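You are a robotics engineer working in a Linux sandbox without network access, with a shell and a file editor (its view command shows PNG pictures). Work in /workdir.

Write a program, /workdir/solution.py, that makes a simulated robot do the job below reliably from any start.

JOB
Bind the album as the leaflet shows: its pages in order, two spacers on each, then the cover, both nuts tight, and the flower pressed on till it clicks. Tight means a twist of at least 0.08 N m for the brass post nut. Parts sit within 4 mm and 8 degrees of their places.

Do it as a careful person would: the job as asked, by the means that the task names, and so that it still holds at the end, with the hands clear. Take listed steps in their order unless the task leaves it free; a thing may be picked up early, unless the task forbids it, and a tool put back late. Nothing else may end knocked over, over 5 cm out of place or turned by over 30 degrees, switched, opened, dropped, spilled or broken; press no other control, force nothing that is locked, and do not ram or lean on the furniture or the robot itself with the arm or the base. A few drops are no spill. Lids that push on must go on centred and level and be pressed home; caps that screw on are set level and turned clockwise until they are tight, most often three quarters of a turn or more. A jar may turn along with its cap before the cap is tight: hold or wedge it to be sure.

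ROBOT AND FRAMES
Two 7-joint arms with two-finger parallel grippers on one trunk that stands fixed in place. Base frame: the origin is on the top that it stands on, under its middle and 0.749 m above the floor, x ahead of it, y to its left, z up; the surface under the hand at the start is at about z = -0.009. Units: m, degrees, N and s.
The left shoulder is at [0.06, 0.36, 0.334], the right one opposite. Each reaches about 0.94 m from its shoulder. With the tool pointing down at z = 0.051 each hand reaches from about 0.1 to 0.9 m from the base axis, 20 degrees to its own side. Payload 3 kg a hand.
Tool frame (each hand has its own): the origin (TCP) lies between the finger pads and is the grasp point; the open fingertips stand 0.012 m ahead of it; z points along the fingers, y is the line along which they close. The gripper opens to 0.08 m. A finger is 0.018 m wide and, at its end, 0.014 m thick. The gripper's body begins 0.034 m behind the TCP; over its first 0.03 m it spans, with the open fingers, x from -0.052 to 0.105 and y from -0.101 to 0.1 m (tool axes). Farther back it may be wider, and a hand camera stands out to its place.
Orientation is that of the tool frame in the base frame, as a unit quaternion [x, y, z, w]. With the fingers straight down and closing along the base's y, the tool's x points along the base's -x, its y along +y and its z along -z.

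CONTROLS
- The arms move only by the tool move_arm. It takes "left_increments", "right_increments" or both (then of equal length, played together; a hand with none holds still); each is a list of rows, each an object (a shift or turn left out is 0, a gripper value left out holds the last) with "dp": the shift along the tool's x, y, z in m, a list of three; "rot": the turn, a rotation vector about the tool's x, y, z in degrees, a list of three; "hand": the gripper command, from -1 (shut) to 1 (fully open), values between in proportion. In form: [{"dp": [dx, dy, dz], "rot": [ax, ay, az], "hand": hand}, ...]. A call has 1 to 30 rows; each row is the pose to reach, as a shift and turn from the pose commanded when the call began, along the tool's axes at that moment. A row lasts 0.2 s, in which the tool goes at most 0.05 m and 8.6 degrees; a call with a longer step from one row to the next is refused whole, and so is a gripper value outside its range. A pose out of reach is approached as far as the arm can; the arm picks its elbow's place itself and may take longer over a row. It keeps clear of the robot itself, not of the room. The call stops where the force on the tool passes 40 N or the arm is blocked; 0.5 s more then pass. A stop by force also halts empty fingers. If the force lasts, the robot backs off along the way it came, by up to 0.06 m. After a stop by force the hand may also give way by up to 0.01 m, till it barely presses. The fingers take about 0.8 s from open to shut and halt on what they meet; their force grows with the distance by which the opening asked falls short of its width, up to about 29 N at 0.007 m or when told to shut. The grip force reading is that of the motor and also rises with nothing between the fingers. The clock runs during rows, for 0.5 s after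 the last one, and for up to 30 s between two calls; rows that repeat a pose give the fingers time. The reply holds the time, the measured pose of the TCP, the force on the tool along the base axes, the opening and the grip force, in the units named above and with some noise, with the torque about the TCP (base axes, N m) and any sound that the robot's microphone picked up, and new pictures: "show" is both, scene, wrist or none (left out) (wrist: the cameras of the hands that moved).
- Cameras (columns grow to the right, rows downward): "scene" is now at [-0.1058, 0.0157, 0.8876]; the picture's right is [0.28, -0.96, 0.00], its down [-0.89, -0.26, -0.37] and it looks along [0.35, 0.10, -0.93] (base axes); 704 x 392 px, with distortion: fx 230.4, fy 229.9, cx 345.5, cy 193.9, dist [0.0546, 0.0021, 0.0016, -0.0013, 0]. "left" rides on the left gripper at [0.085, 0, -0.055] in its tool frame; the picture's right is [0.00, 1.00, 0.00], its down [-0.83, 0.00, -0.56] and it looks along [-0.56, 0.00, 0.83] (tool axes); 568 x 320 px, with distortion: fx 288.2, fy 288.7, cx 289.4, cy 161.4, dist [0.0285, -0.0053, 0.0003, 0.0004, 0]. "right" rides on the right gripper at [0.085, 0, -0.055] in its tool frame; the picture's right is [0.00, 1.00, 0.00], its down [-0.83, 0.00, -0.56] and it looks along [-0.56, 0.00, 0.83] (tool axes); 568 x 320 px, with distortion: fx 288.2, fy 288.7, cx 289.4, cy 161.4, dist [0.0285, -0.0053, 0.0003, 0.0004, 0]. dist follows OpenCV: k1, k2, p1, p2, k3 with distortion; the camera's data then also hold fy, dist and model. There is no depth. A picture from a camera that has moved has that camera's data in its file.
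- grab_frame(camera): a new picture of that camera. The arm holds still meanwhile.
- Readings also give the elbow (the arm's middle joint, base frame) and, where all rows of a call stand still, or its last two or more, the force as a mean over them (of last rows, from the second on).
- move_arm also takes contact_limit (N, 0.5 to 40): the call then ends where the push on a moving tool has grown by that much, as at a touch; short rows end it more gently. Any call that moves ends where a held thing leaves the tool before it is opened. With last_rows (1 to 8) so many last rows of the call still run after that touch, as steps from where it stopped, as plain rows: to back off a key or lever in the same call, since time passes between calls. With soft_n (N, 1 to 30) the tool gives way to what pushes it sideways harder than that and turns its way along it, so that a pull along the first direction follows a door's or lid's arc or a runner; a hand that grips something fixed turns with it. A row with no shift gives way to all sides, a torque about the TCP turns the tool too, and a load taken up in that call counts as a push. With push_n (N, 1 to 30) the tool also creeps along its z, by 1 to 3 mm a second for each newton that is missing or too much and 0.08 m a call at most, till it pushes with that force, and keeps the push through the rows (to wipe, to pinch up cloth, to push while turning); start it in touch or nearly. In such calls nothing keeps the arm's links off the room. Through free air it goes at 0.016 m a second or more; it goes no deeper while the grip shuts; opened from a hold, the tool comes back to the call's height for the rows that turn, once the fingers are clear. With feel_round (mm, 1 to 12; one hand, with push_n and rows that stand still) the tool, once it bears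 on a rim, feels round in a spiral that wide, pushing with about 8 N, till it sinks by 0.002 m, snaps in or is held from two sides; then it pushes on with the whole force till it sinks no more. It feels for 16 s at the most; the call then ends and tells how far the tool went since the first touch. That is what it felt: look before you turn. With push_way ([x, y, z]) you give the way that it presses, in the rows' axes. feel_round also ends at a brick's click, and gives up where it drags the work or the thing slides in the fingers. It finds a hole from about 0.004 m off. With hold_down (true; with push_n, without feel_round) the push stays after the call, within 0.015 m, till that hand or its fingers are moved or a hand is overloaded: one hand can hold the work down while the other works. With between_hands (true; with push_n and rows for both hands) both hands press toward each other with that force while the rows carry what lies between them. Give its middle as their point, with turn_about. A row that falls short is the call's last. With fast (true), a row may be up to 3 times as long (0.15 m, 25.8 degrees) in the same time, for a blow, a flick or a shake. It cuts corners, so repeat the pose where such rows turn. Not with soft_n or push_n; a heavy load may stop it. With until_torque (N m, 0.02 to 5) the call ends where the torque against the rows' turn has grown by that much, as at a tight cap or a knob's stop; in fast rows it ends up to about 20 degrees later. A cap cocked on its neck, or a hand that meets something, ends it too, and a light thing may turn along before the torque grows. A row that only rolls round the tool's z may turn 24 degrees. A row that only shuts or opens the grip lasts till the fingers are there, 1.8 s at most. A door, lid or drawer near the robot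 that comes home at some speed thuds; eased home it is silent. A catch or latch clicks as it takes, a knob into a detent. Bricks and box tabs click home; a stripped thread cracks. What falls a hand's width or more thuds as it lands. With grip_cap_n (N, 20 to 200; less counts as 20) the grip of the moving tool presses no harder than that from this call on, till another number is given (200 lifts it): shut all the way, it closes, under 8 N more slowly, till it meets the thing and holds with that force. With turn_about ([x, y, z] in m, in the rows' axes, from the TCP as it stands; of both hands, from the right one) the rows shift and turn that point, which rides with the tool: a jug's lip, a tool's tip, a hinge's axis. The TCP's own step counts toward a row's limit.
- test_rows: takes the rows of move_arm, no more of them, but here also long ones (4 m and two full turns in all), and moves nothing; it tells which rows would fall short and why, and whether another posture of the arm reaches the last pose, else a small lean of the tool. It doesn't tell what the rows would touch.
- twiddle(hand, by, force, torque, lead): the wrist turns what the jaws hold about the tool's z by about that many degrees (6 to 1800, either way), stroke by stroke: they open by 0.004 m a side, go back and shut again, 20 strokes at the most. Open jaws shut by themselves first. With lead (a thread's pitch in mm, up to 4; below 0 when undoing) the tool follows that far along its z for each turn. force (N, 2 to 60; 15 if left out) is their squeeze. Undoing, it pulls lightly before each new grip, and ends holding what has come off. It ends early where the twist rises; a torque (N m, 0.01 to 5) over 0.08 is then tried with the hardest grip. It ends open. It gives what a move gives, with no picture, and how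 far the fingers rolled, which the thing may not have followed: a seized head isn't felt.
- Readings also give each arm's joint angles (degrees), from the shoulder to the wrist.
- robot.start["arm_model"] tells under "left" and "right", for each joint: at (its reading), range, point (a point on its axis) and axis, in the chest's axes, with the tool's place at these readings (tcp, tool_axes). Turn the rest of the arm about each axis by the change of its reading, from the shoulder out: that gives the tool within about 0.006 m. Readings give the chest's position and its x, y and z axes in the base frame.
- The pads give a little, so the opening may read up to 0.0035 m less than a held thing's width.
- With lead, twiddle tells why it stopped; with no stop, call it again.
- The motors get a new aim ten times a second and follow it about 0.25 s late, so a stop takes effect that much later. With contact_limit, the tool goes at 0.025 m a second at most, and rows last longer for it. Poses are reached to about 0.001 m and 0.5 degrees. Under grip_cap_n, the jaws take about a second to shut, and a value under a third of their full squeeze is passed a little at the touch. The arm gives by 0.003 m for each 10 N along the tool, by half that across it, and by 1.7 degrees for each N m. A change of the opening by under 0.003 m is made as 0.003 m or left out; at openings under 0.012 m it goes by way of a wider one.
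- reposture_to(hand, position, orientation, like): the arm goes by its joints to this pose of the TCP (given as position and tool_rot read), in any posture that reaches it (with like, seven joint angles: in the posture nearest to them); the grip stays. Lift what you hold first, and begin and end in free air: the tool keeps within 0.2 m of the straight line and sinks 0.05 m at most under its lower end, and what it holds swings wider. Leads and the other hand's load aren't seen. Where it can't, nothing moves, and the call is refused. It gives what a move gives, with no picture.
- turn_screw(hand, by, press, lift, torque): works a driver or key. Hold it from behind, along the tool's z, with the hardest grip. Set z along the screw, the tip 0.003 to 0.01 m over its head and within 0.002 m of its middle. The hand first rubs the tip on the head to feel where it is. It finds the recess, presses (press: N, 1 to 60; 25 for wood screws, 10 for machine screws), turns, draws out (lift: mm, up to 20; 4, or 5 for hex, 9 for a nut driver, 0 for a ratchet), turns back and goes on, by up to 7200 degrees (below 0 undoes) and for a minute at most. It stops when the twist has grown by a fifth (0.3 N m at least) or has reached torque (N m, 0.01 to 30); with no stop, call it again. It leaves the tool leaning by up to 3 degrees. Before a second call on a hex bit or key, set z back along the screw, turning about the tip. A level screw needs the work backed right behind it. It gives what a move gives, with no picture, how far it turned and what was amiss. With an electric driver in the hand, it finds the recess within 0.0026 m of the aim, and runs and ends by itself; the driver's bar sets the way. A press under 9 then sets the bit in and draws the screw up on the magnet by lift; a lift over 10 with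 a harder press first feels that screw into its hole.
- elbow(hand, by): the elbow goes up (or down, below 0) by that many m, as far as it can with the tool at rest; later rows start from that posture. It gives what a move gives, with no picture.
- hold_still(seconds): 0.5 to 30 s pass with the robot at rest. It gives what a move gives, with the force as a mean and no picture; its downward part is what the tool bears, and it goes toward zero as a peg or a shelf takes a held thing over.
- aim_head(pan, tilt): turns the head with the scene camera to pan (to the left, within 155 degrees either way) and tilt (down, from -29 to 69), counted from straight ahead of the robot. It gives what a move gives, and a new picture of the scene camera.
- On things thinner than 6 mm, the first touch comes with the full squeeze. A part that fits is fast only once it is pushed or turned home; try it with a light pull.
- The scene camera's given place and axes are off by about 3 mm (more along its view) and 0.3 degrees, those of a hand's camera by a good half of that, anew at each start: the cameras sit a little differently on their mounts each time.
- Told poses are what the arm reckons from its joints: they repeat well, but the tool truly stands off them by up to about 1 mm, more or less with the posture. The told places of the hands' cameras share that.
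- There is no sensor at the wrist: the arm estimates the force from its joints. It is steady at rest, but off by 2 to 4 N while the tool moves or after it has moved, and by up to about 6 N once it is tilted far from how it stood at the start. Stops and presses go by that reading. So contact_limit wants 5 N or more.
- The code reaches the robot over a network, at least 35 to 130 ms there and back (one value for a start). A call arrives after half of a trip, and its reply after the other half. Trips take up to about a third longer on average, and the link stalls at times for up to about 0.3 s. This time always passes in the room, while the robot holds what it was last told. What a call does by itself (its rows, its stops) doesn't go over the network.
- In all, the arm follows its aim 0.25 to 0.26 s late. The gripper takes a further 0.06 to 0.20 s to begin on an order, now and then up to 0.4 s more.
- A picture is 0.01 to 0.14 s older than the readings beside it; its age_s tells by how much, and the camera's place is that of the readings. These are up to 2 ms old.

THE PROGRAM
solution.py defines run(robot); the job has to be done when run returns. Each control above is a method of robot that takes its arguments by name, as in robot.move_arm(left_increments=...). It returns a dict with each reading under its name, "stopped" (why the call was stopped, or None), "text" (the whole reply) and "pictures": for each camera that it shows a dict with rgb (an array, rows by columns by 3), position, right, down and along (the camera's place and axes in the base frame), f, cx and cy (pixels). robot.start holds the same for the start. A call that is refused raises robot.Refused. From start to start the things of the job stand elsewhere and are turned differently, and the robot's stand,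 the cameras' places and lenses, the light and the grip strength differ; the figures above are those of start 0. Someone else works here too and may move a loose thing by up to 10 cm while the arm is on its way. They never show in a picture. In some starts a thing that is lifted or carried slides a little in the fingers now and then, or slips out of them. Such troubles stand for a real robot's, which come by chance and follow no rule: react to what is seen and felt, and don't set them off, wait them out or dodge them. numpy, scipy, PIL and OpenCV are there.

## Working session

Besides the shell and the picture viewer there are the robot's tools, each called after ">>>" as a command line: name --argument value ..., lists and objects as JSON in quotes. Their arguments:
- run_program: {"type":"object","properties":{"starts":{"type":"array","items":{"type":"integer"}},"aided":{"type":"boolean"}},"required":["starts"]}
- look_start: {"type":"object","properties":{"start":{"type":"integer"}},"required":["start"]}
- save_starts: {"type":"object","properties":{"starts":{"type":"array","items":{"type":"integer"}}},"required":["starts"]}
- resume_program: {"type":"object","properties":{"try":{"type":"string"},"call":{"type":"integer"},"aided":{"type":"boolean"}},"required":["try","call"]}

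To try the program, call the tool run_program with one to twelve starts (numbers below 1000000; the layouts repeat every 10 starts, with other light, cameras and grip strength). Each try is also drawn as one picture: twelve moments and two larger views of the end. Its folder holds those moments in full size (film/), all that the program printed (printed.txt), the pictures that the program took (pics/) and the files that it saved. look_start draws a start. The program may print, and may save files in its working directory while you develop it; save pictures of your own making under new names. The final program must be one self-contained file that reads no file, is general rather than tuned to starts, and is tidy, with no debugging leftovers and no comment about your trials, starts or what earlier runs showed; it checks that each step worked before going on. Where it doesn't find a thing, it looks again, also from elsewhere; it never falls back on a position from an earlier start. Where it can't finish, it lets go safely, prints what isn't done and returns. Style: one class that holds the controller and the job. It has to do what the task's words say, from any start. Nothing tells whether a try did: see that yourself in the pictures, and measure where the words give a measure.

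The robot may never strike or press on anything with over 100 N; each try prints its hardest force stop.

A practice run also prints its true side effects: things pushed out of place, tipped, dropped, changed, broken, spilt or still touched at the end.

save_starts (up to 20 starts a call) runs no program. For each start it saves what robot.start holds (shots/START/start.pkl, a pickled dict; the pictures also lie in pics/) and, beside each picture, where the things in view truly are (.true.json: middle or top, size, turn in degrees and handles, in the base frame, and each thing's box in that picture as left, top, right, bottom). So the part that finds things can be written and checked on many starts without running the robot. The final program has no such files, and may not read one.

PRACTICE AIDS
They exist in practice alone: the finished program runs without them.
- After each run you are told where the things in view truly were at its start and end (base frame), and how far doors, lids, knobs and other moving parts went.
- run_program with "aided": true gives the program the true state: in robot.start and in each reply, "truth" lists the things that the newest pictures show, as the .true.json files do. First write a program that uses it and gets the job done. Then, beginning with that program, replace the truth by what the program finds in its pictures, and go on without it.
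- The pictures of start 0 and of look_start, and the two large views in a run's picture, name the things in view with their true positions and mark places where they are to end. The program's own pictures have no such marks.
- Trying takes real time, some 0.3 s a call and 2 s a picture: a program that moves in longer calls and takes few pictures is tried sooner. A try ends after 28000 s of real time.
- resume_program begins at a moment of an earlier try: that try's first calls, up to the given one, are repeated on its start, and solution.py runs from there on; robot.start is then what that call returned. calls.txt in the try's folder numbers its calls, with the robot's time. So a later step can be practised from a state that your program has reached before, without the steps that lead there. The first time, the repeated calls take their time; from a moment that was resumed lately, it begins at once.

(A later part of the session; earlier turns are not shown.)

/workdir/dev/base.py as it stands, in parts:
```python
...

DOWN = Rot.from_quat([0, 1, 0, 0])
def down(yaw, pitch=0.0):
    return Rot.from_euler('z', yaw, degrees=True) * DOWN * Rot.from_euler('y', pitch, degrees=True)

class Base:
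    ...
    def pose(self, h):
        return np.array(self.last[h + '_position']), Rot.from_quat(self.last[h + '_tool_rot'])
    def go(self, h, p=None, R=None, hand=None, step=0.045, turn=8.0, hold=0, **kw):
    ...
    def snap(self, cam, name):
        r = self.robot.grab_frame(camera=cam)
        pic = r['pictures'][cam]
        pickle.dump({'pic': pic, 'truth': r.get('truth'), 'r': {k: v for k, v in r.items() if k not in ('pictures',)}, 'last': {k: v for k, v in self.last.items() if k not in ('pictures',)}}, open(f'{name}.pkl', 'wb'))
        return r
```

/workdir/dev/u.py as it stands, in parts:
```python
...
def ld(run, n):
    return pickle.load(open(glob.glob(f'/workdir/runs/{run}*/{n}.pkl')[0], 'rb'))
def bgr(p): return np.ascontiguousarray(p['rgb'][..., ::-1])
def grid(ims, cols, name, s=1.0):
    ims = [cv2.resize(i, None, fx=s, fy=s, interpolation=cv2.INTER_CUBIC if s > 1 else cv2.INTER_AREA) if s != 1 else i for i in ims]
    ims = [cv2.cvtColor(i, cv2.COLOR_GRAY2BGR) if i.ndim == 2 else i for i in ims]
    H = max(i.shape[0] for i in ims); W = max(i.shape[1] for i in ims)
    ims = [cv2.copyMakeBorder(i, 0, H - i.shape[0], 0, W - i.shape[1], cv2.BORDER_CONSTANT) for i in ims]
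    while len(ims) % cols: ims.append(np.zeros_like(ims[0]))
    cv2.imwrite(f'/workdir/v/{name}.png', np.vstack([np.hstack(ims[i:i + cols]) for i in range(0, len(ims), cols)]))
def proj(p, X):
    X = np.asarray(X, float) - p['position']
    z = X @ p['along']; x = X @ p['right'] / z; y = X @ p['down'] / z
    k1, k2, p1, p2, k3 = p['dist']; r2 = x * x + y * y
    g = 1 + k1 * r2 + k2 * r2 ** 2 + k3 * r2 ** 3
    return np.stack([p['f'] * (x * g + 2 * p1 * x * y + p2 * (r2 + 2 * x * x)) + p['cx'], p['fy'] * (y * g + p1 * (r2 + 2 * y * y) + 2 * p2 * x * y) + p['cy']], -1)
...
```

```bash
cd /workdir; cd dev; python3 -c "
from u import *
ims=[cv2.imread(f) for f in sorted(glob.glob('../runs/003_start0/film/*'))]
grid([ims[3],bgr(ld('003_start0','scene0')['pic']),bgr(ld('003_start6','scene0')['pic']),bgr(ld('003_start5','scene0')['pic'])],2,'a')
grid([bgr(ld('003_start6',f'{h}{k}')['pic']) for h in ('left','right') for k in range(3)],3,'b',0.9)
# all truths
T={}
for s in range(10):
    d={}
    for f in glob.glob(f'../runs/003_start{s}/*.pkl'):
        for t in pickle.load(open(f,'rb'))['truth']:
            d[(t['name'],tuple(t['centre'][:2]))]=t
    T[s]=list(d.values())
    print(s,sum(t['name']=='brown spacer' for t in T[s]), [(t['name'],t['centre'],t['size']) for t in T[s] if t['foot_top_z'][1]>0.1])
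pickle.dump(T,open('truth.pkl','wb'))
print({t['name']:t['size'] for s in T for t in T[s]})
"
```

```text
0 10 [('album leaflet', [0.516, 0.221, 0.123], [0.42, 0.193, 0.265])]
1 10 []
2 10 []
3 10 [('shadow box leaflet', [0.475, -0.743, 0.124], [0.42, 0.193, 0.265])]
4 10 [('shadow box leaflet', [0.597, -0.727, 0.132], [0.42, 0.193, 0.265])]
5 10 []
6 10 [('shadow box leaflet', [0.584, -0.542, 0.126], [0.42, 0.193, 0.265])]
7 10 []
8 10 [('ink caddy leaflet', [0.417, 0.821, 0.133], [0.42, 0.193, 0.265])]
9 10 [('ink caddy leaflet', [0.367, 0.799, 0.127], [0.42, 0.193, 0.265])]
{'pink album page': [0.126, 0.086, 0.01], 'yellow album page': [0.126, 0.086, 0.01], 'green album page': [0.126, 0.086, 0.01], 'blue album page': [0.126, 0.086, 0.01], 'brown spacer': [0.016, 0.015, 0.008], 'orange album page': [0.126, 0.086, 0.01], 'teal front cover': [0.13, 0.09, 0.011], 'brass post nut': [0.022, 0.022, 0.011], 'white flower': [0.025, 0.025, 0.009], 'oak ink caddy': [0.17, 0.158, 0.022], 'blue ink refill': [0.022, 0.022, 0.06], 'white glazed frame': [0.214, 0.184, 0.012], 'yellow ink refill': [0.022, 0.022, 0.06], 'brass corner cap': [0.016, 0.016, 0.011], 'album leaflet': [0.42, 0.193, 0.265], 'pink ink refill': [0.022, 0.022, 0.06], 'yellow dauber': [0.028, 0.028, 0.052], 'blue dauber': [0.028, 0.028, 0.052], 'pink dauber': [0.028, 0.028, 0.052], 'teal back board': [0.13, 0.09, 0.063], 'yellow ink cube': [0.033, 0.033, 0.021], 'shadow box leaflet': [0.42, 0.193, 0.265], 'teal shadow case': [0.21, 0.18, 0.048], 'long white divider': [0.191, 0.004, 0.02], 'short pink divider': [0.161, 0.004, 0.02], 'divider holder': [0.14, 0.128, 0.011], 'ink caddy leaflet': [0.42, 0.193, 0.265]}
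```

View /workdir/v/a.png

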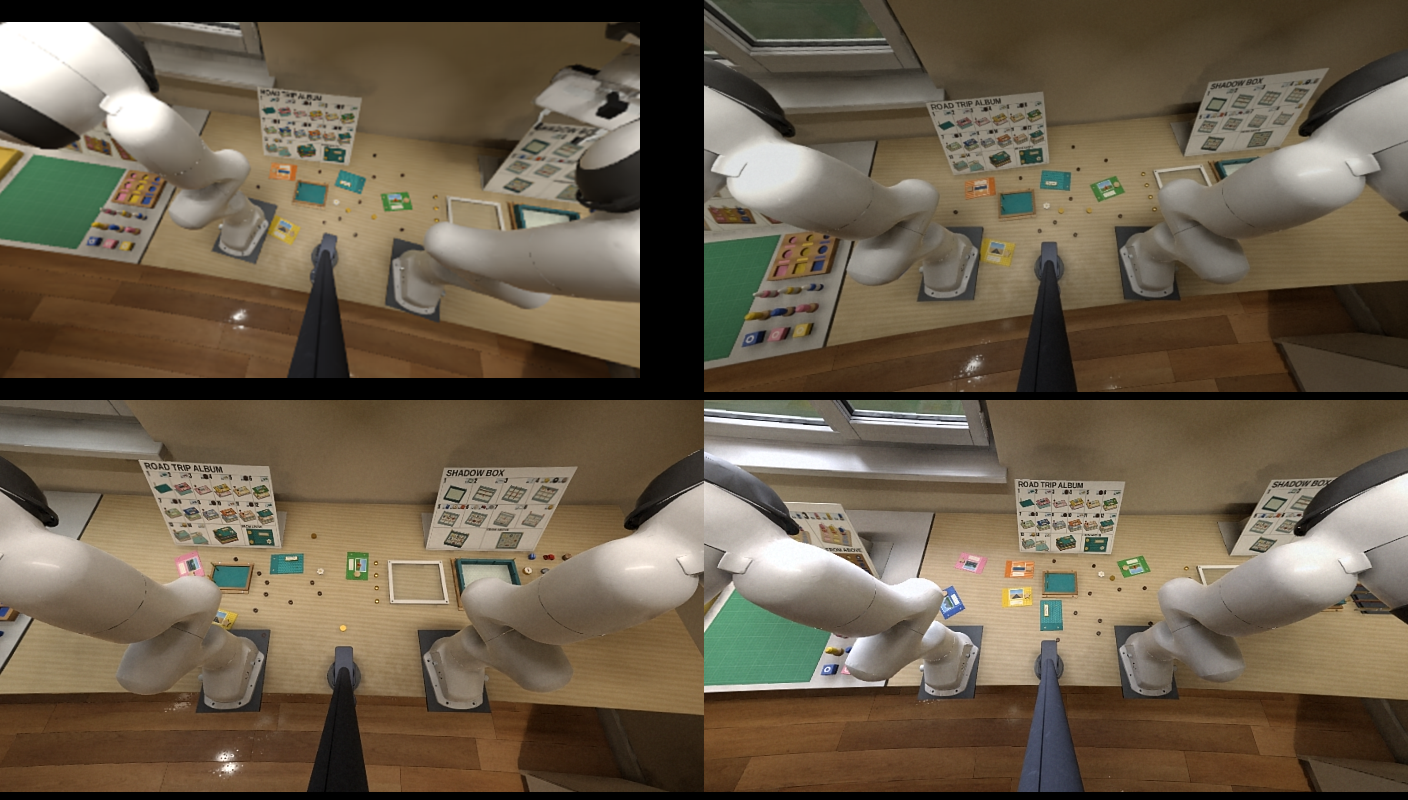

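View /workdir/v/b.png

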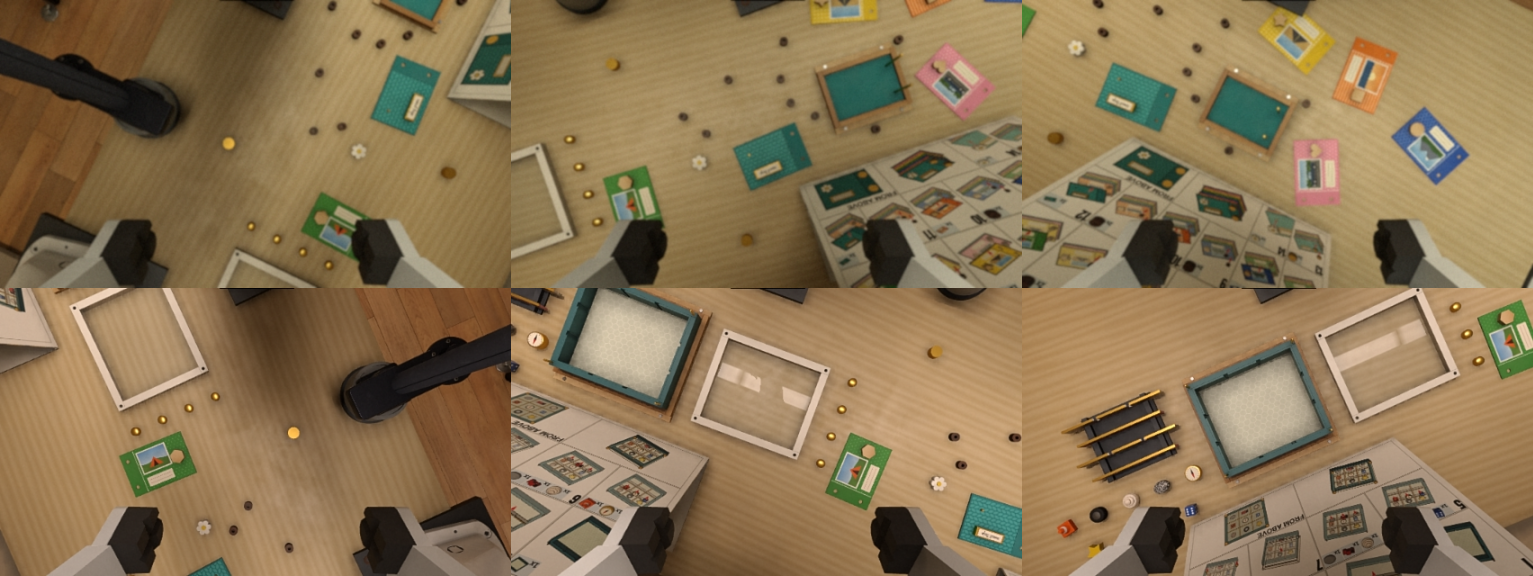

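```bash
cd /workdir/dev; cat > plan_view.py <<'EOF'
from u import *
T=pickle.load(open('truth.pkl','rb'))
for s in range(10):
    d={(t['name'],tuple(t['centre'][:2])):t for t in T[s]}
    for k in (s,s+10):
        for t in json.load(open(f'../shots/{k}/pics/000_scene.true.json'))['things']:
            d.setdefault((t['name'],tuple(t['centre'][:2])),t)
    T[s]=list(d.values())
pickle.dump(T,open('truth.pkl','wb'))
col={'pink':(180,120,255),'yellow':(0,220,255),'green':(0,160,0),'blue':(255,60,0),'orange':(0,120,255),'teal':(150,150,0),'brown':(30,50,100),'brass':(0,170,200),'white':(160,160,160)}
ims=[]
S=300
def px(x,y): return (int((0.95-y)*S),int((0.75-x)*S))
for s in range(10):
    im=np.full((int(0.9*S),int(1.7*S),3),255,np.uint8)
    for y in (.36,-.36):
        cv2.circle(im,px(.06,y),int(.08*S),(0,0,0),1); cv2.circle(im,px(.06,y),int(.26*S),(200,200,200),1); cv2.circle(im,px(.06,y),int(.78*S),(200,200,255),1)
    cv2.circle(im,px(0,0),int(.055*S),(0,0,0),1)
    B=[t for t in T[s] if 'back board' in t['name']]; L=[t for t in T[s] if t['name']=='album leaflet'][0]
    hard=[]
    for t in T[s]:
        a=np.radians(t['yaw']); R=np.array([[np.cos(a),-np.sin(a)],[np.sin(a),np.cos(a)]]); c=np.array(t['centre'][:2])
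        P=[c+R@(np.array(t['size'][:2])*k/2) for k in ((1,1),(1,-1),(-1,-1),(-1,1))]
        cv2.polylines(im,[np.array([px(*p) for p in P])],True,col.get(t['name'].split()[0],(0,0,0)),2)
        g=c
        if 'page' in t['name']: g=c+R@[.045,0]; cv2.circle(im,px(*g),4,(0,0,0),-1)
        r=[np.linalg.norm(g-[.06,y]) for y in (.36,-.36)]
        if min(r)<.27 and any(w in t['name'] for w in ('page','spacer','nut','flower','cover')): hard.append((t['name'].split()[-1][:3],round(min(r),3),round(max(r),2)))
    cv2.putText(im,str(s),(5,20),0,.7,(0,0,0),2)
    ims.append(im)
    print(s,' '.join(f'{a}:{b}/{c}' for a,b,c in hard))
    if B:
        B=B[0]; a=np.radians(B['yaw']); R=np.array([[np.cos(a),-np.sin(a)],[np.sin(a),np.cos(a)]])
        print('   ',[(t['name'][:12],np.round(R.T@(np.array(t['centre'][:2])-B['centre'][:2]),3).tolist(),t['yaw']-B['yaw']) for t in T[s] if 'leaflet' in t['name'] or t['name'] in ('oak ink caddy','blue ink refill','white glazed frame','teal shadow case')])
        X=np.array([R.T@(np.array(t['centre'][:2])-B['centre'][:2]) for t in T[s] if any(w in t['name'] for w in ('page','spacer','nut','flower','cover'))]); print('    range',X.min(0).round(3),X.max(0).round(3))
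grid(ims,3,'a')
EOF
python3 plan_view.py
```

```text
0 pag:0.204/0.52 pag:0.147/0.87 pag:0.264/0.75 nut:0.255/0.55 spa:0.265/0.47 spa:0.159/0.66 spa:0.162/0.76
    [('oak ink cadd', [-0.745, -0.111], 0.0), ('blue ink ref', [-0.679, -0.232], 5.0), ('white glazed', [0.712, 0.004], 1.0), ('album leafle', [-0.059, 0.269], 2.0)]
    range [-0.438 -0.187] [0.414 0.259]
1 pag:0.253/0.69 nut:0.189/0.69 flo:0.236/0.85 spa:0.199/0.6 spa:0.193/0.8 spa:0.185/0.84 spa:0.22/0.89 pag:0.254/0.69
    [('blue ink ref', [-0.679, -0.232], 5.0), ('oak ink cadd', [-0.744, -0.11], 0.0), ('album leafle', [0.011, 0.24], -3.0), ('album leafle', [0.012, 0.24], -3.0)]
    range [-0.389 -0.175] [0.462 0.193]
2 pag:0.237/0.74 pag:0.25/0.9 pag:0.219/0.5 nut:0.222/0.59 flo:0.189/0.65
    [('blue ink ref', [-0.678, -0.235], 5.0), ('white glazed', [0.712, 0.007], 1.0), ('oak ink cadd', [-0.744, -0.114], 0.0), ('album leafle', [0.077, 0.246], 2.0)]
    range [-0.301 -0.248] [0.444 0.139]
3 pag:0.24/0.84 flo:0.141/0.62 spa:0.137/0.62 spa:0.245/0.48 spa:0.174/0.62 spa:0.147/0.69
    [('shadow box l', [0.972, 0.237], 0.0), ('blue ink ref', [-0.682, -0.225], 5.0), ('white glazed', [0.711, -0.006], 1.0), ('teal shadow ', [0.969, -0.008], 0.0), ('album leafle', [-0.008, 0.255], 2.0)]
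    range [-0.414 -0.235] [0.516 0.111]
4 pag:0.113/0.75 spa:0.212/0.55 nut:0.196/0.54 nut:0.137/0.67 spa:0.231/0.56 spa:0.266/0.74 spa:0.192/0.66
    [('white glazed', [0.712, 0.002], 1.0), ('blue ink ref', [-0.679, -0.232], 5.0), ('shadow box l', [0.97, 0.246], 0.0), ('teal shadow ', [0.97, 0.002], 0.0), ('album leafle', [-0.054, 0.261], 3.0)]
    range [-0.437 -0.215] [0.492 0.186]
5 pag:0.251/0.83 spa:0.178/0.56 spa:0.264/0.71 spa:0.194/0.58 spa:0.269/0.81 nut:0.162/0.87 spa:0.117/0.77
    [('blue ink ref', [-0.678, -0.236], 5.0), ('oak ink cadd', [-0.744, -0.114], 0.0), ('album leafle', [0.026, 0.252], 0.0)]
    range [-0.459 -0.247] [0.46  0.114]
6 pag:0.132/0.78 spa:0.111/0.64 spa:0.258/0.59 spa:0.244/0.69 spa:0.175/0.7
    [('shadow box l', [0.968, 0.252], 0.0), ('teal shadow ', [0.97, 0.009], 0.0), ('white glazed', [0.712, 0.007], 1.0), ('album leafle', [-0.037, 0.234], 0.0)]
    range [-0.339 -0.223] [0.484 0.206]
7 spa:0.17/0.55 pag:0.142/0.69 pag:0.195/0.86 spa:0.175/0.55 pag:0.201/0.57 spa:0.269/0.64
8 pag:0.214/0.52 pag:0.186/0.69 spa:0.165/0.66 spa:0.192/0.62 spa:0.234/0.58 spa:0.191/0.84 spa:0.183/0.76 spa:0.167/0.87 nut:0.106/0.77
    [('ink caddy le', [-0.97, 0.109], 0.0), ('oak ink cadd', [-0.745, -0.108], 0.0), ('album leafle', [0.023, 0.272], 0.0)]
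    range [-0.442 -0.27 ] [0.473 0.151]
9 spa:0.177/0.6 spa:0.182/0.68 spa:0.261/0.7 pag:0.265/0.48 nut:0.216/0.74 spa:0.228/0.83 spa:0.202/0.85 spa:0.152/0.87
    [('ink caddy le', [-0.97, 0.112], 0.0), ('album leafle', [-0.043, 0.248], -3.0)]
    range [-0.349 -0.236] [0.352 0.202]
```

View /workdir/v/a.png

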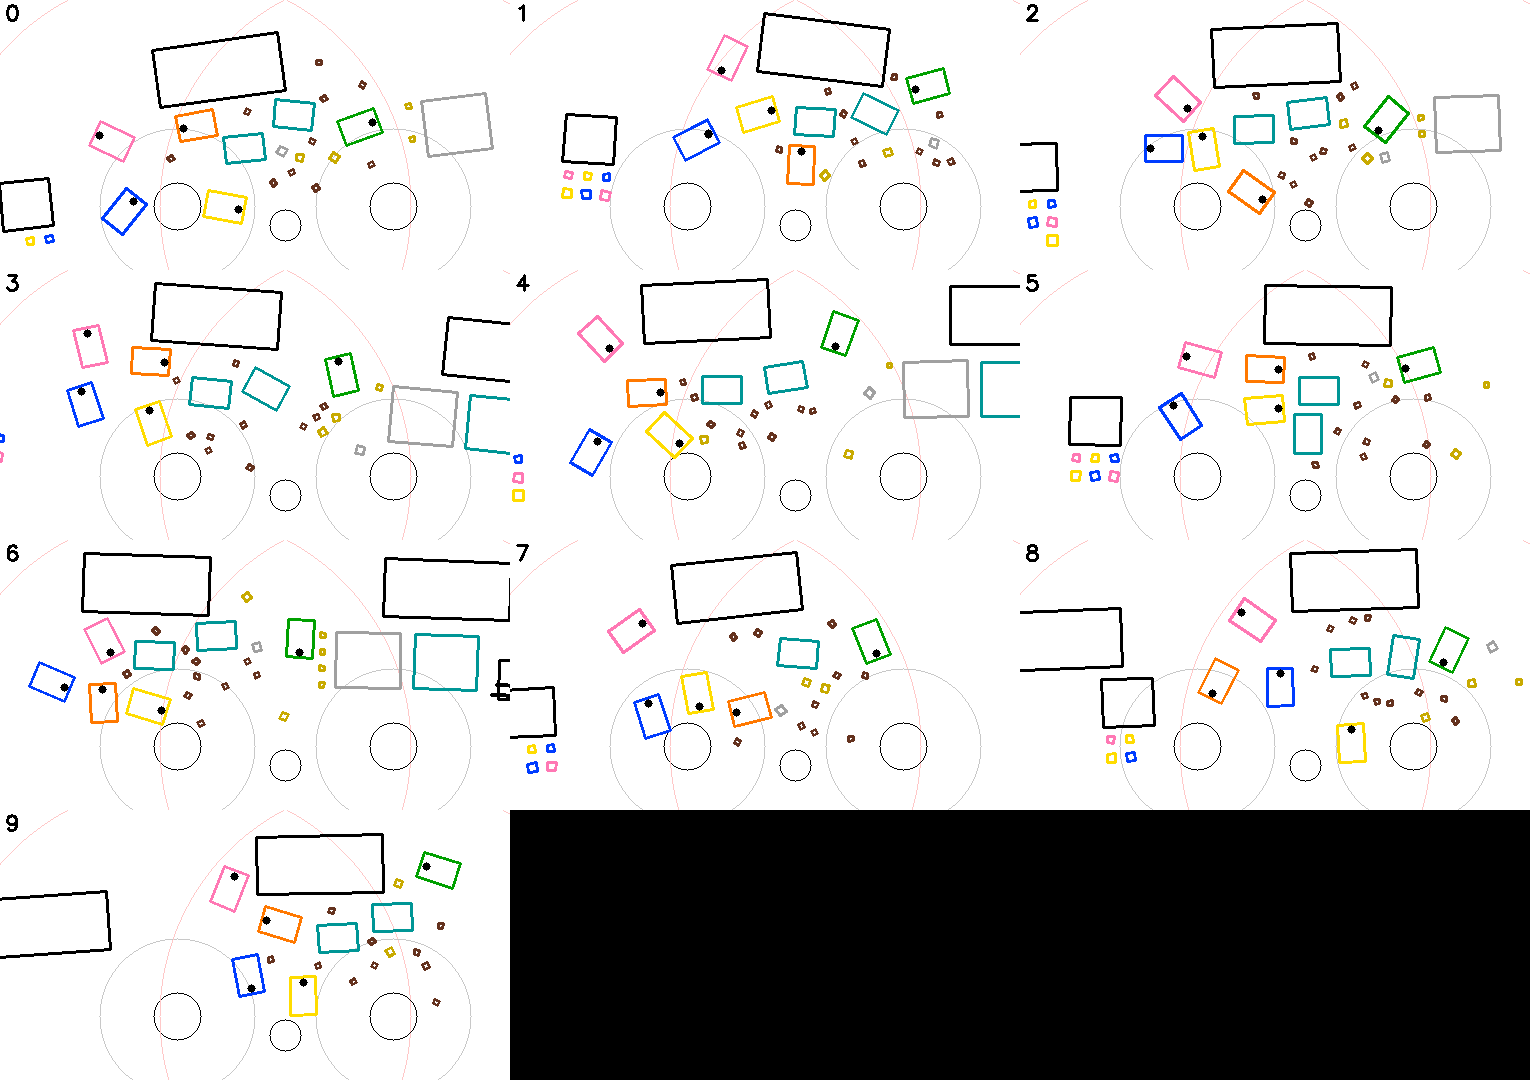

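```bash
cd /workdir; cat > dev/kin.py <<'EOF'
import numpy as np
from scipy.spatial.transform import Rotation as Rot
HANDS = ('left', 'right')
FOOT = {'left': np.array([0.06, 0.36, 0.0]), 'right': np.array([0.06, -0.36, 0.0])}
SIGNS = {'left': np.array([-1, 1, -1, 1, -1, 1, -1]), 'right': np.ones(7)}
COLUMN = np.array([0, 0, 0.334])
UPPER = np.array([0.0825, 0, 0.316]); FORE = np.array([-0.0825, 0, 0.384]); WRIST = np.array([-0.088, 0, 0.207])
_L = np.array([[-164.0, 164.0], [-99.0, 99.0], [-164.0, 164.0], [6.0, 174.0], [-164.0, 164.0], [-33.0, 179.0], [-209.0, 119.0]])
LIM = {h: np.sort(_L * SIGNS[h][:, None], 1) for h in HANDS}
BALLS = np.array(
    [(0, 0, 0, .01, .072), (0, 0, 0, .055, .066), (0, 0, 0, .1, .06), (0, -.09, .03, .02, .065), (0, -.09, -.03, .02, .065), (0, -.06, 0, .07, .06),
     (1, 0, 0, -.19, .057), (1, 0, 0, -.15, .057), (1, 0, -.015, -.115, .057), (1, 0, -.05, -.06, .052), (1, 0, -.075, 0, .056), (1, 0, -.025, 0, .057),
     (2, 0, .025, 0, .057), (2, 0, .075, 0, .056), (2, 0, .05, .06, .052), (2, 0, .012, .12, .057), (2, 0, 0, .17, .057),
     (3, 0, 0, .216, .057), (3, .015, .015, .256, .052), (3, .0825, .06, .316, .052), (3, .0825, .02, .316, .052),
     (4, 0, -.02, 0, .052), (4, 0, -.06, 0, .052), (4, -.0825, 0, .095, .056), (4, -.07, -.015, .06, .052),
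     (5, 0, 0, -.22, .054), (5, 0, .05, -.18, .04), (5, 0, .075, -.13, .032), (5, 0, .085, -.085, .034), (5, 0, .09, -.045, .037),
     (5, 0, .08, 0, .05), (5, 0, .035, 0, .05), (5, 0, -.005, 0, .05),
     (6, -.088, 0, -.035, .047), (6, -.088, 0, .01, .047),
     (7, 0, 0, -.16, .046), (7, 0, 0, -.13, .046)]
    + [(7, 0, y, z, r) for y in (-.077, -.04, 0, .04, .077) for z, r in ((-.058, .025), (-.088, .028))]
    + [(7, .09, 0, -.064, .029), (7, .06, 0, -.09, .02)])
LINK = BALLS[:, 0].astype(int); RAD = BALLS[:, 4]
def rz(a):
    a = np.radians(a); c, s, o = np.cos(a), np.sin(a), np.zeros(np.shape(a))
    return np.stack([c, -s, o, s, c, o, o, o, o + 1], -1).reshape(np.shape(a) + (3, 3))
def ry(a):
    a = np.radians(a); c, s, o = np.cos(a), np.sin(a), np.zeros(np.shape(a))
    return np.stack([c, o, s, o, o + 1, o, -s, o, c], -1).reshape(np.shape(a) + (3, 3))
def links(h, q):
    q = np.atleast_2d(q); n = len(q)
    R1 = rz(q[:, 0]); R2 = R1 @ ry(q[:, 1]); R3 = R2 @ rz(q[:, 2]); R4 = R3 @ ry(q[:, 3]); R5 = R4 @ rz(q[:, 4]); R6 = R5 @ ry(q[:, 5]); R7 = R6 @ rz(q[:, 6])
    F = np.tile(FOOT[h], (n, 1)); S = F + COLUMN; E = S + R3 @ UPPER; W = E + R4 @ FORE
    return np.stack([F, S, S, S, E, W, W, W + R6 @ WRIST], 1), np.stack([rz(np.zeros(n)), R1, R2, R3, R4, R5, R6, R7], 1)
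def fk(h, q):
    P, R = links(h, q); return P[0, 7], R[0, 7]
def balls(h, q):
    P, R = links(h, q)
    return P[:, LINK] + np.einsum('nkij,kj->nki', R[:, LINK], BALLS[:, 1:4])
PI, PJ = np.nonzero((LINK[:, None] <= 2) & (LINK[None] >= 5) | (LINK[:, None] == 5) & (LINK[None] == 7) & (BALLS[None, :, 3] > -.1))
def selfgap(h, q):
    B = balls(h, q); d = np.linalg.norm(B[:, PI] - B[:, PJ], axis=2) - RAD[PI] - RAD[PJ]
    k = d.argmin(1)
    return d.min(1), PI[k], PJ[k]
def ik(h, p, R, step=2.0):
    L = LIM[h]
    q7 = np.arange(L[6, 0] + 1, L[6, 1], step)
    R6 = R @ rz(-q7); v = p - R6 @ WRIST - FOOT[h] - COLUMN
    a, b = np.linalg.norm(UPPER), np.linalg.norm(FORE)
    out = []
    with np.errstate(invalid='ignore'):
        q4 = np.degrees(np.arccos(((v * v).sum(1) - a * a - b * b) / (2 * a * b)) + np.arctan2(UPPER[0], UPPER[2]) - np.arctan2(FORE[0], FORE[2]))
        v4 = ry(-q4) @ UPPER + FORE; v6 = np.einsum('nji,nj->ni', R6, v)
        for s in (1, -1):
            q6 = np.degrees(s * np.arccos(v4[:, 2] / np.hypot(v6[:, 0], v6[:, 2])) - np.arctan2(v6[:, 0], v6[:, 2]))
            q6 = (q6 + 90) % 360 - 90
            u = np.einsum('nij,nj->ni', ry(q6), v6)
            q5 = (np.degrees(np.arctan2(0, v4[:, 0]) - np.arctan2(u[:, 1], u[:, 0])) + 180) % 360 - 180
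            R3 = R6 @ ry(-q6) @ rz(-q5) @ ry(-q4)
            for t in (1, -1):
                q1 = np.degrees(np.arctan2(t * R3[:, 1, 2], t * R3[:, 0, 2])); q2 = t * np.degrees(np.arccos(R3[:, 2, 2]))
                q3 = np.degrees(np.arctan2(t * R3[:, 2, 1], -t * R3[:, 2, 0]))
                out.append(np.stack([q1, q2, q3, q4, q5, q6, q7], 1))
    q = np.concatenate(out)
    return q[((q > L[:, 0]) & (q < L[:, 1])).all(1)]
EOF
python3 - <<'EOF'
s=open('/workdir/dev/base.py').read()
s=s.replace("DOWN = Rot","_log = open('log.txt', 'w')\n_print = print\ndef print(*a): _print(*a, file=_log, flush=True)\nnp.set_printoptions(suppress=True, linewidth=200)\nDOWN = Rot",1)
s+='''
    def q(self, h):
        return np.array(self.last[h + '_joint angles']) * SIGNS[h]
    def joints(self, h, q):
        p, R = fk(h, q)
        try:
            self.last = self.robot.reposture_to(hand=h, position=p.tolist(), orientation=Rot.from_matrix(R).as_quat().tolist(), like=[float(x) for x in q * SIGNS[h]])
        except self.robot.Refused as e:
            print('refused', h, np.round(q), e); return False
        self.cmd[h] = (p, Rot.from_matrix(R)) if not self.last['stopped'] else self.pose(h)
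        print('joints', h, np.round(q, 1), self.q(h), np.round(p, 3), np.round((self.pose(h)[0] - p) * 1000, 1), self.last['time'], self.last['stopped'])
        return not self.last['stopped']
    def jp(self, h, p, R, like=None):
        Q = ik(h, np.array(p, float), R.as_matrix(), 1.0)
        Q = Q[((Q > LIM[h][:, 0] + 2) & (Q < LIM[h][:, 1] - 2)).all(1)]
        c = np.abs(Q[:, [2, 4]]).sum(1) if like is None else np.abs(Q - like).sum(1)
        return self.joints(h, Q[c.argmin()])
'''
open('/workdir/dev/base.py','w').write(s)
EOF
cat dev/base.py dev/kin.py > solution.py; cat >> solution.py <<'EOF'

def run(robot):
    b = Base(robot)
    for h in HANDS:
        p, R = b.cmd[h]
        b.go(h, [min(p[0], 0.45), p[1], 0.38])
    # pictures of the robot
    b.jp('right', [0.40, -0.36, 0.3], down(0))
    b.jp('left', [0.35, 0.2, 0.3], down(0))
    b.jp('left', [0.3, 0.12, 0.2], down(0))
    b.jp('right', [0.3, -0.2, 0.36], down(90, -40))
    b.snap('right', 'r0')
    b.jp('left', [0.3, 0.12, 0.2], down(-90)); b.snap('right', 'r1')
    b.jp('left', [0.42, 0.36, 0.2], down(0))
    b.jp('right', [0.22, -0.05, 0.25], down(110, -20))
    b.jp('right', [0.2, 0.08, 0.15], down(110, -35)); b.snap('right', 'r2')
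    b.jp('right', [0.3, -0.12, 0.2], down(0))
    b.jp('left', [0.3, 0.2, 0.36], down(-90, -40)); b.snap('left', 'l0')
    b.jp('left', [0.42, 0.36, 0.3], down(0))
    # probes toward the own base
    rng = np.random.default_rng(0)
    for h in HANDS[::-1]:
        for k in range(14):
            az = rng.uniform(-35, 35); yaw = az + rng.choice([0, 180, 180, 90, -90]) + rng.uniform(-15, 15); tilt = rng.choice([0, 0, 15, 30])
            e = np.array([np.cos(np.radians(az)), np.sin(np.radians(az)), 0]); t = np.cross([0, 0, 1], e)
            R = Rot.from_rotvec(t * tilt, degrees=True) * down(yaw)
            best = None
            for r in np.arange(0.3, 0.08, -0.01):
                p = FOOT[h] + r * e + [0, 0, 0.06]
                Q = ik(h, p, R.as_matrix()); Q = Q[((Q > LIM[h][:, 0] + 4) & (Q < LIM[h][:, 1] - 4)).all(1) & (np.abs(Q[:, 2]) < 100)]
                if len(Q):
                    g = selfgap(h, Q)[0]
                    if g.max() > 0.03: best = Q[g.argmax()], p
            if best is None: print('none', az, yaw, tilt); continue
            q, p = best
            home = np.array([az, 0, 0, 160, 0, 20, 0.]); mid = home.copy(); mid[[4, 6]] = q[[4, 6]]; mid[5] = 10
            if not (b.joints(h, home) and b.joints(h, mid) and b.joints(h, q)): continue
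            r = b.go(h, p - 0.06 * e, step=0.003)
            print('PROBE', h, round(az), round(yaw - az), tilt, 'r', np.linalg.norm((p - FOOT[h])[:2]).round(3), np.linalg.norm((b.pose(h)[0] - FOOT[h])[:2]).round(3), b.q(h), [x[0].round(3).item() for x in selfgap(h, b.q(h))], [l[l.find('('):] for l in r['text'].split('\n') if 'out of reach' in l], r['stopped'])
            b.go(h, p); b.joints(h, mid); b.joints(h, home)
EOF
```

```text
(no output)
```

>>> run_program --starts '[5]' --aided true

```text
start 5: the program ran to its end; ended at 267 s after 105 calls; force stops 2, the hardest at 54 N; side effects: none; picture: runs/004_start5/film.png
truly, at the start (base frame, m): pink album page middle [0.451, 0.35, -0.001], turned 75.0 degrees; brown spacer middle [0.461, -0.023, -0.002], turned 10.0 degrees; yellow album page middle [0.284, 0.134, -0.001], turned -85.0 degrees; green album page middle [0.434, -0.38, -0.001], turned 105.0 degrees; blue album page middle [0.261, 0.414, -0.001], turned 33.0 degrees; orange album page middle [0.419, 0.132, -0.001], turned -92.0 degrees; teal front cover middle [0.203, -0.01, 0.0], turned 1.0 degrees; brass post nut middle [0.373, -0.277, 0.0], turned 84.0 degrees; white flower middle [0.391, -0.23, -0.001], turned -155.0 degrees; album leaflet middle [0.599, -0.077, 0.127], turned -91.0 degrees; teal back board middle [0.347, -0.047, 0.031], turned -91.0 degrees
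truly, at the end (base frame, m): brown spacer middle [0.127, -0.195, -0.002], turned -159.0 degrees; yellow album page middle [0.284, 0.134, -0.001], turned -85.0 degrees; brown spacer middle [0.318, -0.302, -0.002], turned 142.0 degrees; green album page middle [0.434, -0.38, -0.001], turned 105.0 degrees; brown spacer middle [0.168, -0.405, -0.002], turned -37.0 degrees; brown spacer middle [0.325, -0.409, -0.002], turned 6.0 degrees; blue album page middle [0.261, 0.414, -0.001], turned 33.0 degrees; brown spacer middle [0.178, -0.206, -0.002], turned 160.0 degrees; brown spacer middle [0.211, -0.109, -0.002], turned 148.0 degrees; orange album page middle [0.419, 0.132, -0.001], turned -92.0 degrees; brown spacer middle [0.435, -0.202, -0.002], turned -30.0 degrees; brown spacer middle [0.299, -0.174, -0.002], turned -77.0 degrees; teal front cover middle [0.203, -0.01, 0.0], turned 1.0 degrees; brass post nut middle [0.373, -0.277, 0.0], turned 84.0 degrees; brass post nut middle [0.137, -0.503, 0.0], turned 55.0 degrees; white flower middle [0.391, -0.23, -0.001], turned -155.0 degrees
```

```bash
cd /workdir; grep -E "^PROBE|^none|^refused|stopped" runs/004_start5/log.txt | cut -c1-260 | head -60; cd dev;  python3 -c "
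from u import *
from kin import *
ims=[]
for n in 'r0 r1 r2 l0'.split():
    d=ld('004',n); im=bgr(d['pic']); h='left' if n[0]=='r' else 'right'
    B=balls(h,np.array(d['last'][h+'_joint angles'])*SIGNS[h])[0]
    for c,r in zip(B,RAD):
        z=(c-d['pic']['position'])@d['pic']['along']
        if z>0.1:
            u=proj(d['pic'],c)
            if abs(u).max()<900: cv2.circle(im,tuple(u.astype(int).tolist()),int(r/z*288),(0,255,0),1)
    ims.append(im)
grid(ims,2,'a')
"
```

```text
refused right [ -1.   6.  22. 169. 159.  -6.  46.] it found no way there; nothing moved
joints right [ 82.9  79.7 -75.  169.8  79.2  95.8 -64. ] [ 18.7  16.5 -41.4 162.4  77.5  34.8 -58.8] [ 0.193 -0.449  0.06 ] [118.1 -23.6 -33.7] 42.1 stopped (right hand): the force on the tool passed its limit at 42 N (the readings are from after the stop); th
refused right [  36.   22.  -36.  154. -153.  -25. -124.] it found no way there; nothing moved
refused right [  6.  28.  30. 159. 157. -28.  44.] it found no way there; nothing moved
refused right [ 14.   6.  21. 169. 160.  -6.  24.] it found no way there; nothing moved
joints right [ 93.1  84.8 -74.6 167.9  80.2 100.2 -54. ] [ 29.8  25.4 -36.2 145.9  37.5  45.7 -46.5] [ 0.217 -0.426  0.06 ] [179.1  17.7 -36.7] 76.0 stopped (right hand): the force on the tool passed its limit at 54 N (the readings are from after the stop); th
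refused right [-25.   6.  22. 169. 159.  -6.  46.] it found no way there; nothing moved
PROBE right -26 4 15 r 0.19 0.184 [ -61.1   23.7   42.9  154.8  147.1  -26.2 -144.9] [0.028, 6, 47] ["(row 3: the arm would meet the robot's body; short by 0.003 m and 0.0 degrees)"] None
refused right [  36.    9.  -45.  167. -135.   -9.   14.] it found no way there; nothing moved
refused right [ -3.  17.  50. 170. 145. -17.  44.] it found no way there; nothing moved
refused right [ -15.    9.   45.  167.  135.   -9. -198.] it found no way there; nothing moved
refused right [-18.  23.  42. 155. 148. -26. -46.] it found no way there; nothing moved
refused right [ 119.   90.  -73.  169.   83.  106. -156.] it found no way there; nothing moved
refused right [  14.   21.  -30.  154. -158.  -24.   68.] it found no way there; nothing moved
refused left [ -4.   6.  21. 169. 160.  -6.  34.] it found no way there; nothing moved
refused left [ 16.   6.  22. 169. 159.  -6.  28.] it found no way there; nothing moved
refused left [-58.  29.  35. 160. 153. -29.  26.] it found no way there; nothing moved
refused left [  85.   36.  -81.  170.   54.   56. -114.] it found no way there; nothing moved
refused left [-22.   6.  21. 169. 160.  -6.  32.] it found no way there; nothing moved
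refused left [  44.    9.  -38.  165. -142.   -9.   52.] it found no way there; nothing moved
refused left [   7.    9.  -24.  163. -157.   -9. -110.] it found no way there; nothing moved
refused left [-21.  11.  41. 164. 139. -11. -40.] it found no way there; nothing moved
refused left [-103.  -24.   98.  170.   40.   48. -114.] it found no way there; nothing moved
refused left [-51.  16.  31. 166. 159. -17.  16.] it found no way there; nothing moved
refused left [  18.   28.  -27.  159. -160.  -28.  -26.] it found no way there; nothing moved
refused left [-29.  20.  30. 156. 158. -23. -78.] it found no way there; nothing moved
refused left [  -9.   13.   58.  166.  121.  -13. -112.] it found no way there; nothing moved
refused left [-35.  17.  48. 169. 147. -17.  38.] it found no way there; nothing moved
```

View /workdir/v/a.png

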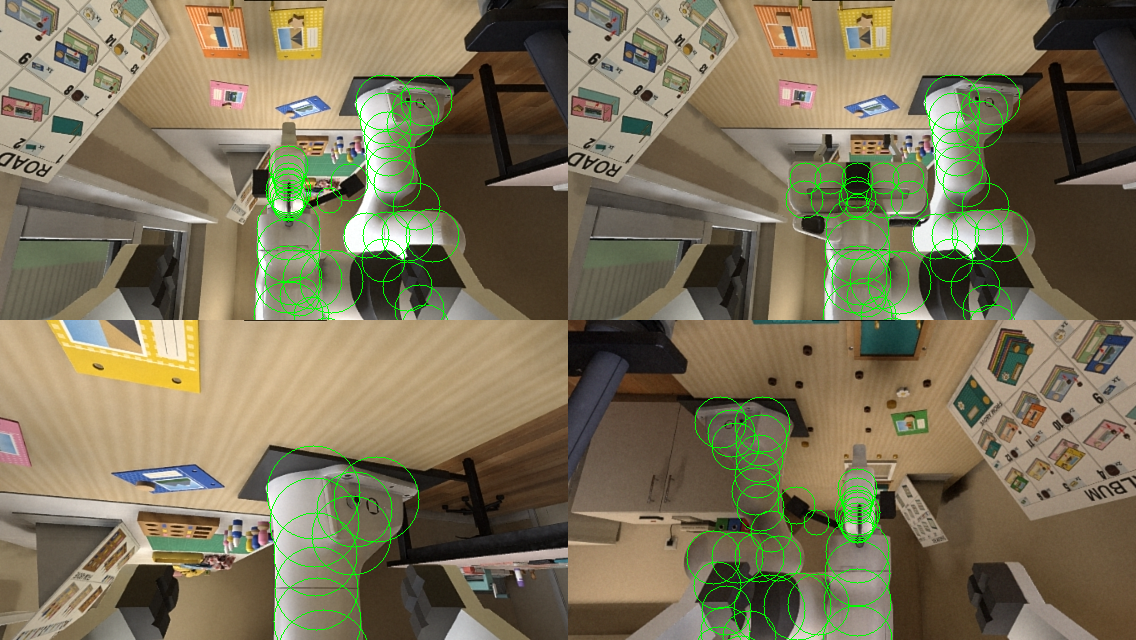

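```bash
cd /workdir; python3 - <<'EOF'
s=open('/workdir/dev/kin.py').read()
s=s.replace("np.array([-1, 1, -1, 1, -1, 1, -1])","np.ones(7)")
s=s.replace("[(7, .09, 0, -.064, .029), (7, .06, 0, -.09, .02)]","[(7, .09, 0, -.064, .025), (7, .06, 0, -.09, .015), (7, -.028, 0, -.065, .026), (7, 0, -.065, -.125, .028), (7, 0, 0, 0, .015)]")
s=s.replace("F = np.tile(FOOT[h], (n, 1))","M = MIRROR[h]; F = np.tile(FOOT['right'], (n, 1))")
s=s.replace("W + R6 @ WRIST], 1), np.stack([rz(np.zeros(n)), R1, R2, R3, R4, R5, R6, R7], 1)","W + R6 @ WRIST], 1) @ M, M @ np.stack([rz(np.zeros(n)), R1, R2, R3, R4, R5, R6, R7], 1) @ M")
s=s.replace("R[:, LINK], BALLS[:, 1:4])","R[:, LINK], BALLS[:, 1:4] @ MIRROR[h])")
s=s.replace("    L = LIM[h]\n","    L = LIM[h]; M = MIRROR[h]; p = M @ p; R = M @ R @ M\n").replace("WRIST - FOOT[h] - COLUMN","WRIST - FOOT['right'] - COLUMN")
s=s.replace("COLUMN =","MIRROR = {'left': np.diag([1, -1, 1.0]), 'right': np.eye(3)}\nCOLUMN =",1)
open('/workdir/dev/kin.py','w').write(s)
EOF
cat dev/base.py dev/kin.py > solution.py; cat >> solution.py <<'EOF'

def run(robot):
    b = Base(robot)
    for h in HANDS:
        p, R = b.cmd[h]
        b.go(h, [min(p[0], 0.45), p[1], 0.38])
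    b.jp('right', [0.40, -0.36, 0.3], down(0))
    b.jp('left', [0.40, 0.36, 0.3], down(0))
    rng = np.random.default_rng(0)
    def low(h, qa, qb):
        Q = qa + np.linspace(0, 1, 30)[:, None] * (qb - qa)
        return (balls(h, Q)[:, LINK > 2, 2] - RAD[LINK > 2]).min()
    for h in HANDS[::-1]:
        b.go(h, hand=-0.2, hold=3)
        for k in range(24):
            az = rng.uniform(-45, 45); yaw = az + rng.choice([0, 180, 180, 180, 90, -90, 135, -135]) + rng.uniform(-15, 15); tilt = rng.choice([0, 0, 15, 30, 45])
            e = np.array([np.cos(np.radians(az)), np.sin(np.radians(az)), 0]); t = np.cross([0, 0, 1], e)
            R = Rot.from_rotvec(t * tilt, degrees=True) * down(yaw)
            best = None
            a = az * MIRROR[h][1, 1]
            for r in np.arange(0.3, 0.08, -0.01):
                p = FOOT[h] + r * e + [0, 0, 0.07]
                Q = ik(h, p, R.as_matrix()); Q = Q[((Q > LIM[h][:, 0] + 6) & (Q < LIM[h][:, 1] - 6)).all(1) & (np.abs(Q[:, 2]) < 70) & (np.abs(Q[:, 1]) < 45)]
                if len(Q):
                    g = selfgap(h, Q)[0]
                    if g.max() > 0.06: best = Q[g.argmax()], p
            if best is None: print('none', az, yaw, tilt); continue
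            q, p = best
            home = np.array([a, -20, 0, 155, 0, 40, 0.]); mid = home.copy(); mid[[4, 6]] = q[[4, 6]]; mid[5] = 0
            if min(low(h, home, mid), low(h, mid, q)) < 0.02: print('low', q); continue
            if not (b.joints(h, home) and b.joints(h, mid) and b.joints(h, q)):
                print('PROBE refused', h, round(az), round(yaw - az), tilt, np.linalg.norm((p - FOOT[h])[:2]).round(3), [x[0].round(3).item() for x in selfgap(h, q)]); b.joints(h, home); continue
            b.go(h, p - [0, 0, 0.04])
            r = b.go(h, p - [0, 0, 0.04] - 0.06 * e, step=0.003)
            print('PROBE', h, round(az), round(yaw - az), tilt, 'r', np.linalg.norm((p - FOOT[h])[:2]).round(3), np.linalg.norm((b.pose(h)[0] - FOOT[h])[:2]).round(3), b.pose(h)[0][2], b.q(h).round(), [x[0].round(3).item() for x in selfgap(h, b.q(h))], [l[l.find('(') + 8:][:30] for l in r['text'].split('\n') if 'out of reach' in l], r['stopped'])
            b.go(h, p - [0, 0, 0.04]); b.go(h, p); b.joints(h, mid); b.joints(h, home)
    r = robot.test_rows(left_increments=[{'dp': [0.1, 0, 0.1]}, {'dp': [0.25, 0, 0.15]}]); print('TEST', r)
EOF
```

```text
(no output)
```

>>> run_program --starts '[5]'

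```text
start 5: the program ran to its end; ended at 538 s after 214 calls; force stops 2, the hardest at 116 N; side effects: none; picture: runs/005_start5/film.png
truly, at the start (base frame, m): pink album page middle [0.451, 0.35, -0.001], turned 75.0 degrees; brown spacer middle [0.461, -0.023, -0.002], turned 10.0 degrees; yellow album page middle [0.284, 0.134, -0.001], turned -85.0 degrees; green album page middle [0.434, -0.38, -0.001], turned 105.0 degrees; blue album page middle [0.261, 0.414, -0.001], turned 33.0 degrees; orange album page middle [0.419, 0.132, -0.001], turned -92.0 degrees; teal front cover middle [0.203, -0.01, 0.0], turned 1.0 degrees; brass post nut middle [0.373, -0.277, 0.0], turned 84.0 degrees; white flower middle [0.391, -0.23, -0.001], turned -155.0 degrees; album leaflet middle [0.599, -0.077, 0.127], turned -91.0 degrees; teal back board middle [0.347, -0.047, 0.031], turned -91.0 degrees
truly, at the end (base frame, m): pink album page middle [0.451, 0.35, -0.001], turned 75.0 degrees; yellow album page middle [0.284, 0.134, -0.001], turned -85.0 degrees; green album page middle [0.434, -0.38, -0.001], turned 105.0 degrees; blue album page middle [0.261, 0.414, -0.001], turned 33.0 degrees; orange album page middle [0.419, 0.132, -0.001], turned -92.0 degrees; teal front cover middle [0.203, -0.01, 0.0], turned 1.0 degrees; brass post nut middle [0.373, -0.277, 0.0], turned 84.0 degrees; white flower middle [0.391, -0.23, -0.001], turned -155.0 degrees; brass corner cap middle [0.422, -0.605, 0.0], turned -91.0 degrees; brass corner cap middle [0.367, -0.605, 0.0], turned -91.0 degrees; white glazed frame middle [0.34, -0.759, 0.0], turned -90.0 degrees; album leaflet middle [0.599, -0.077, 0.127], turned -91.0 degrees;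 teal back board middle [0.347, -0.047, 0.031], turned -91.0 degrees
truly, parts that move: window handle turns from 0 (shut) to 90 (open) degrees: 0 at the start, 0 to 0 on the way, 0 at the end
```

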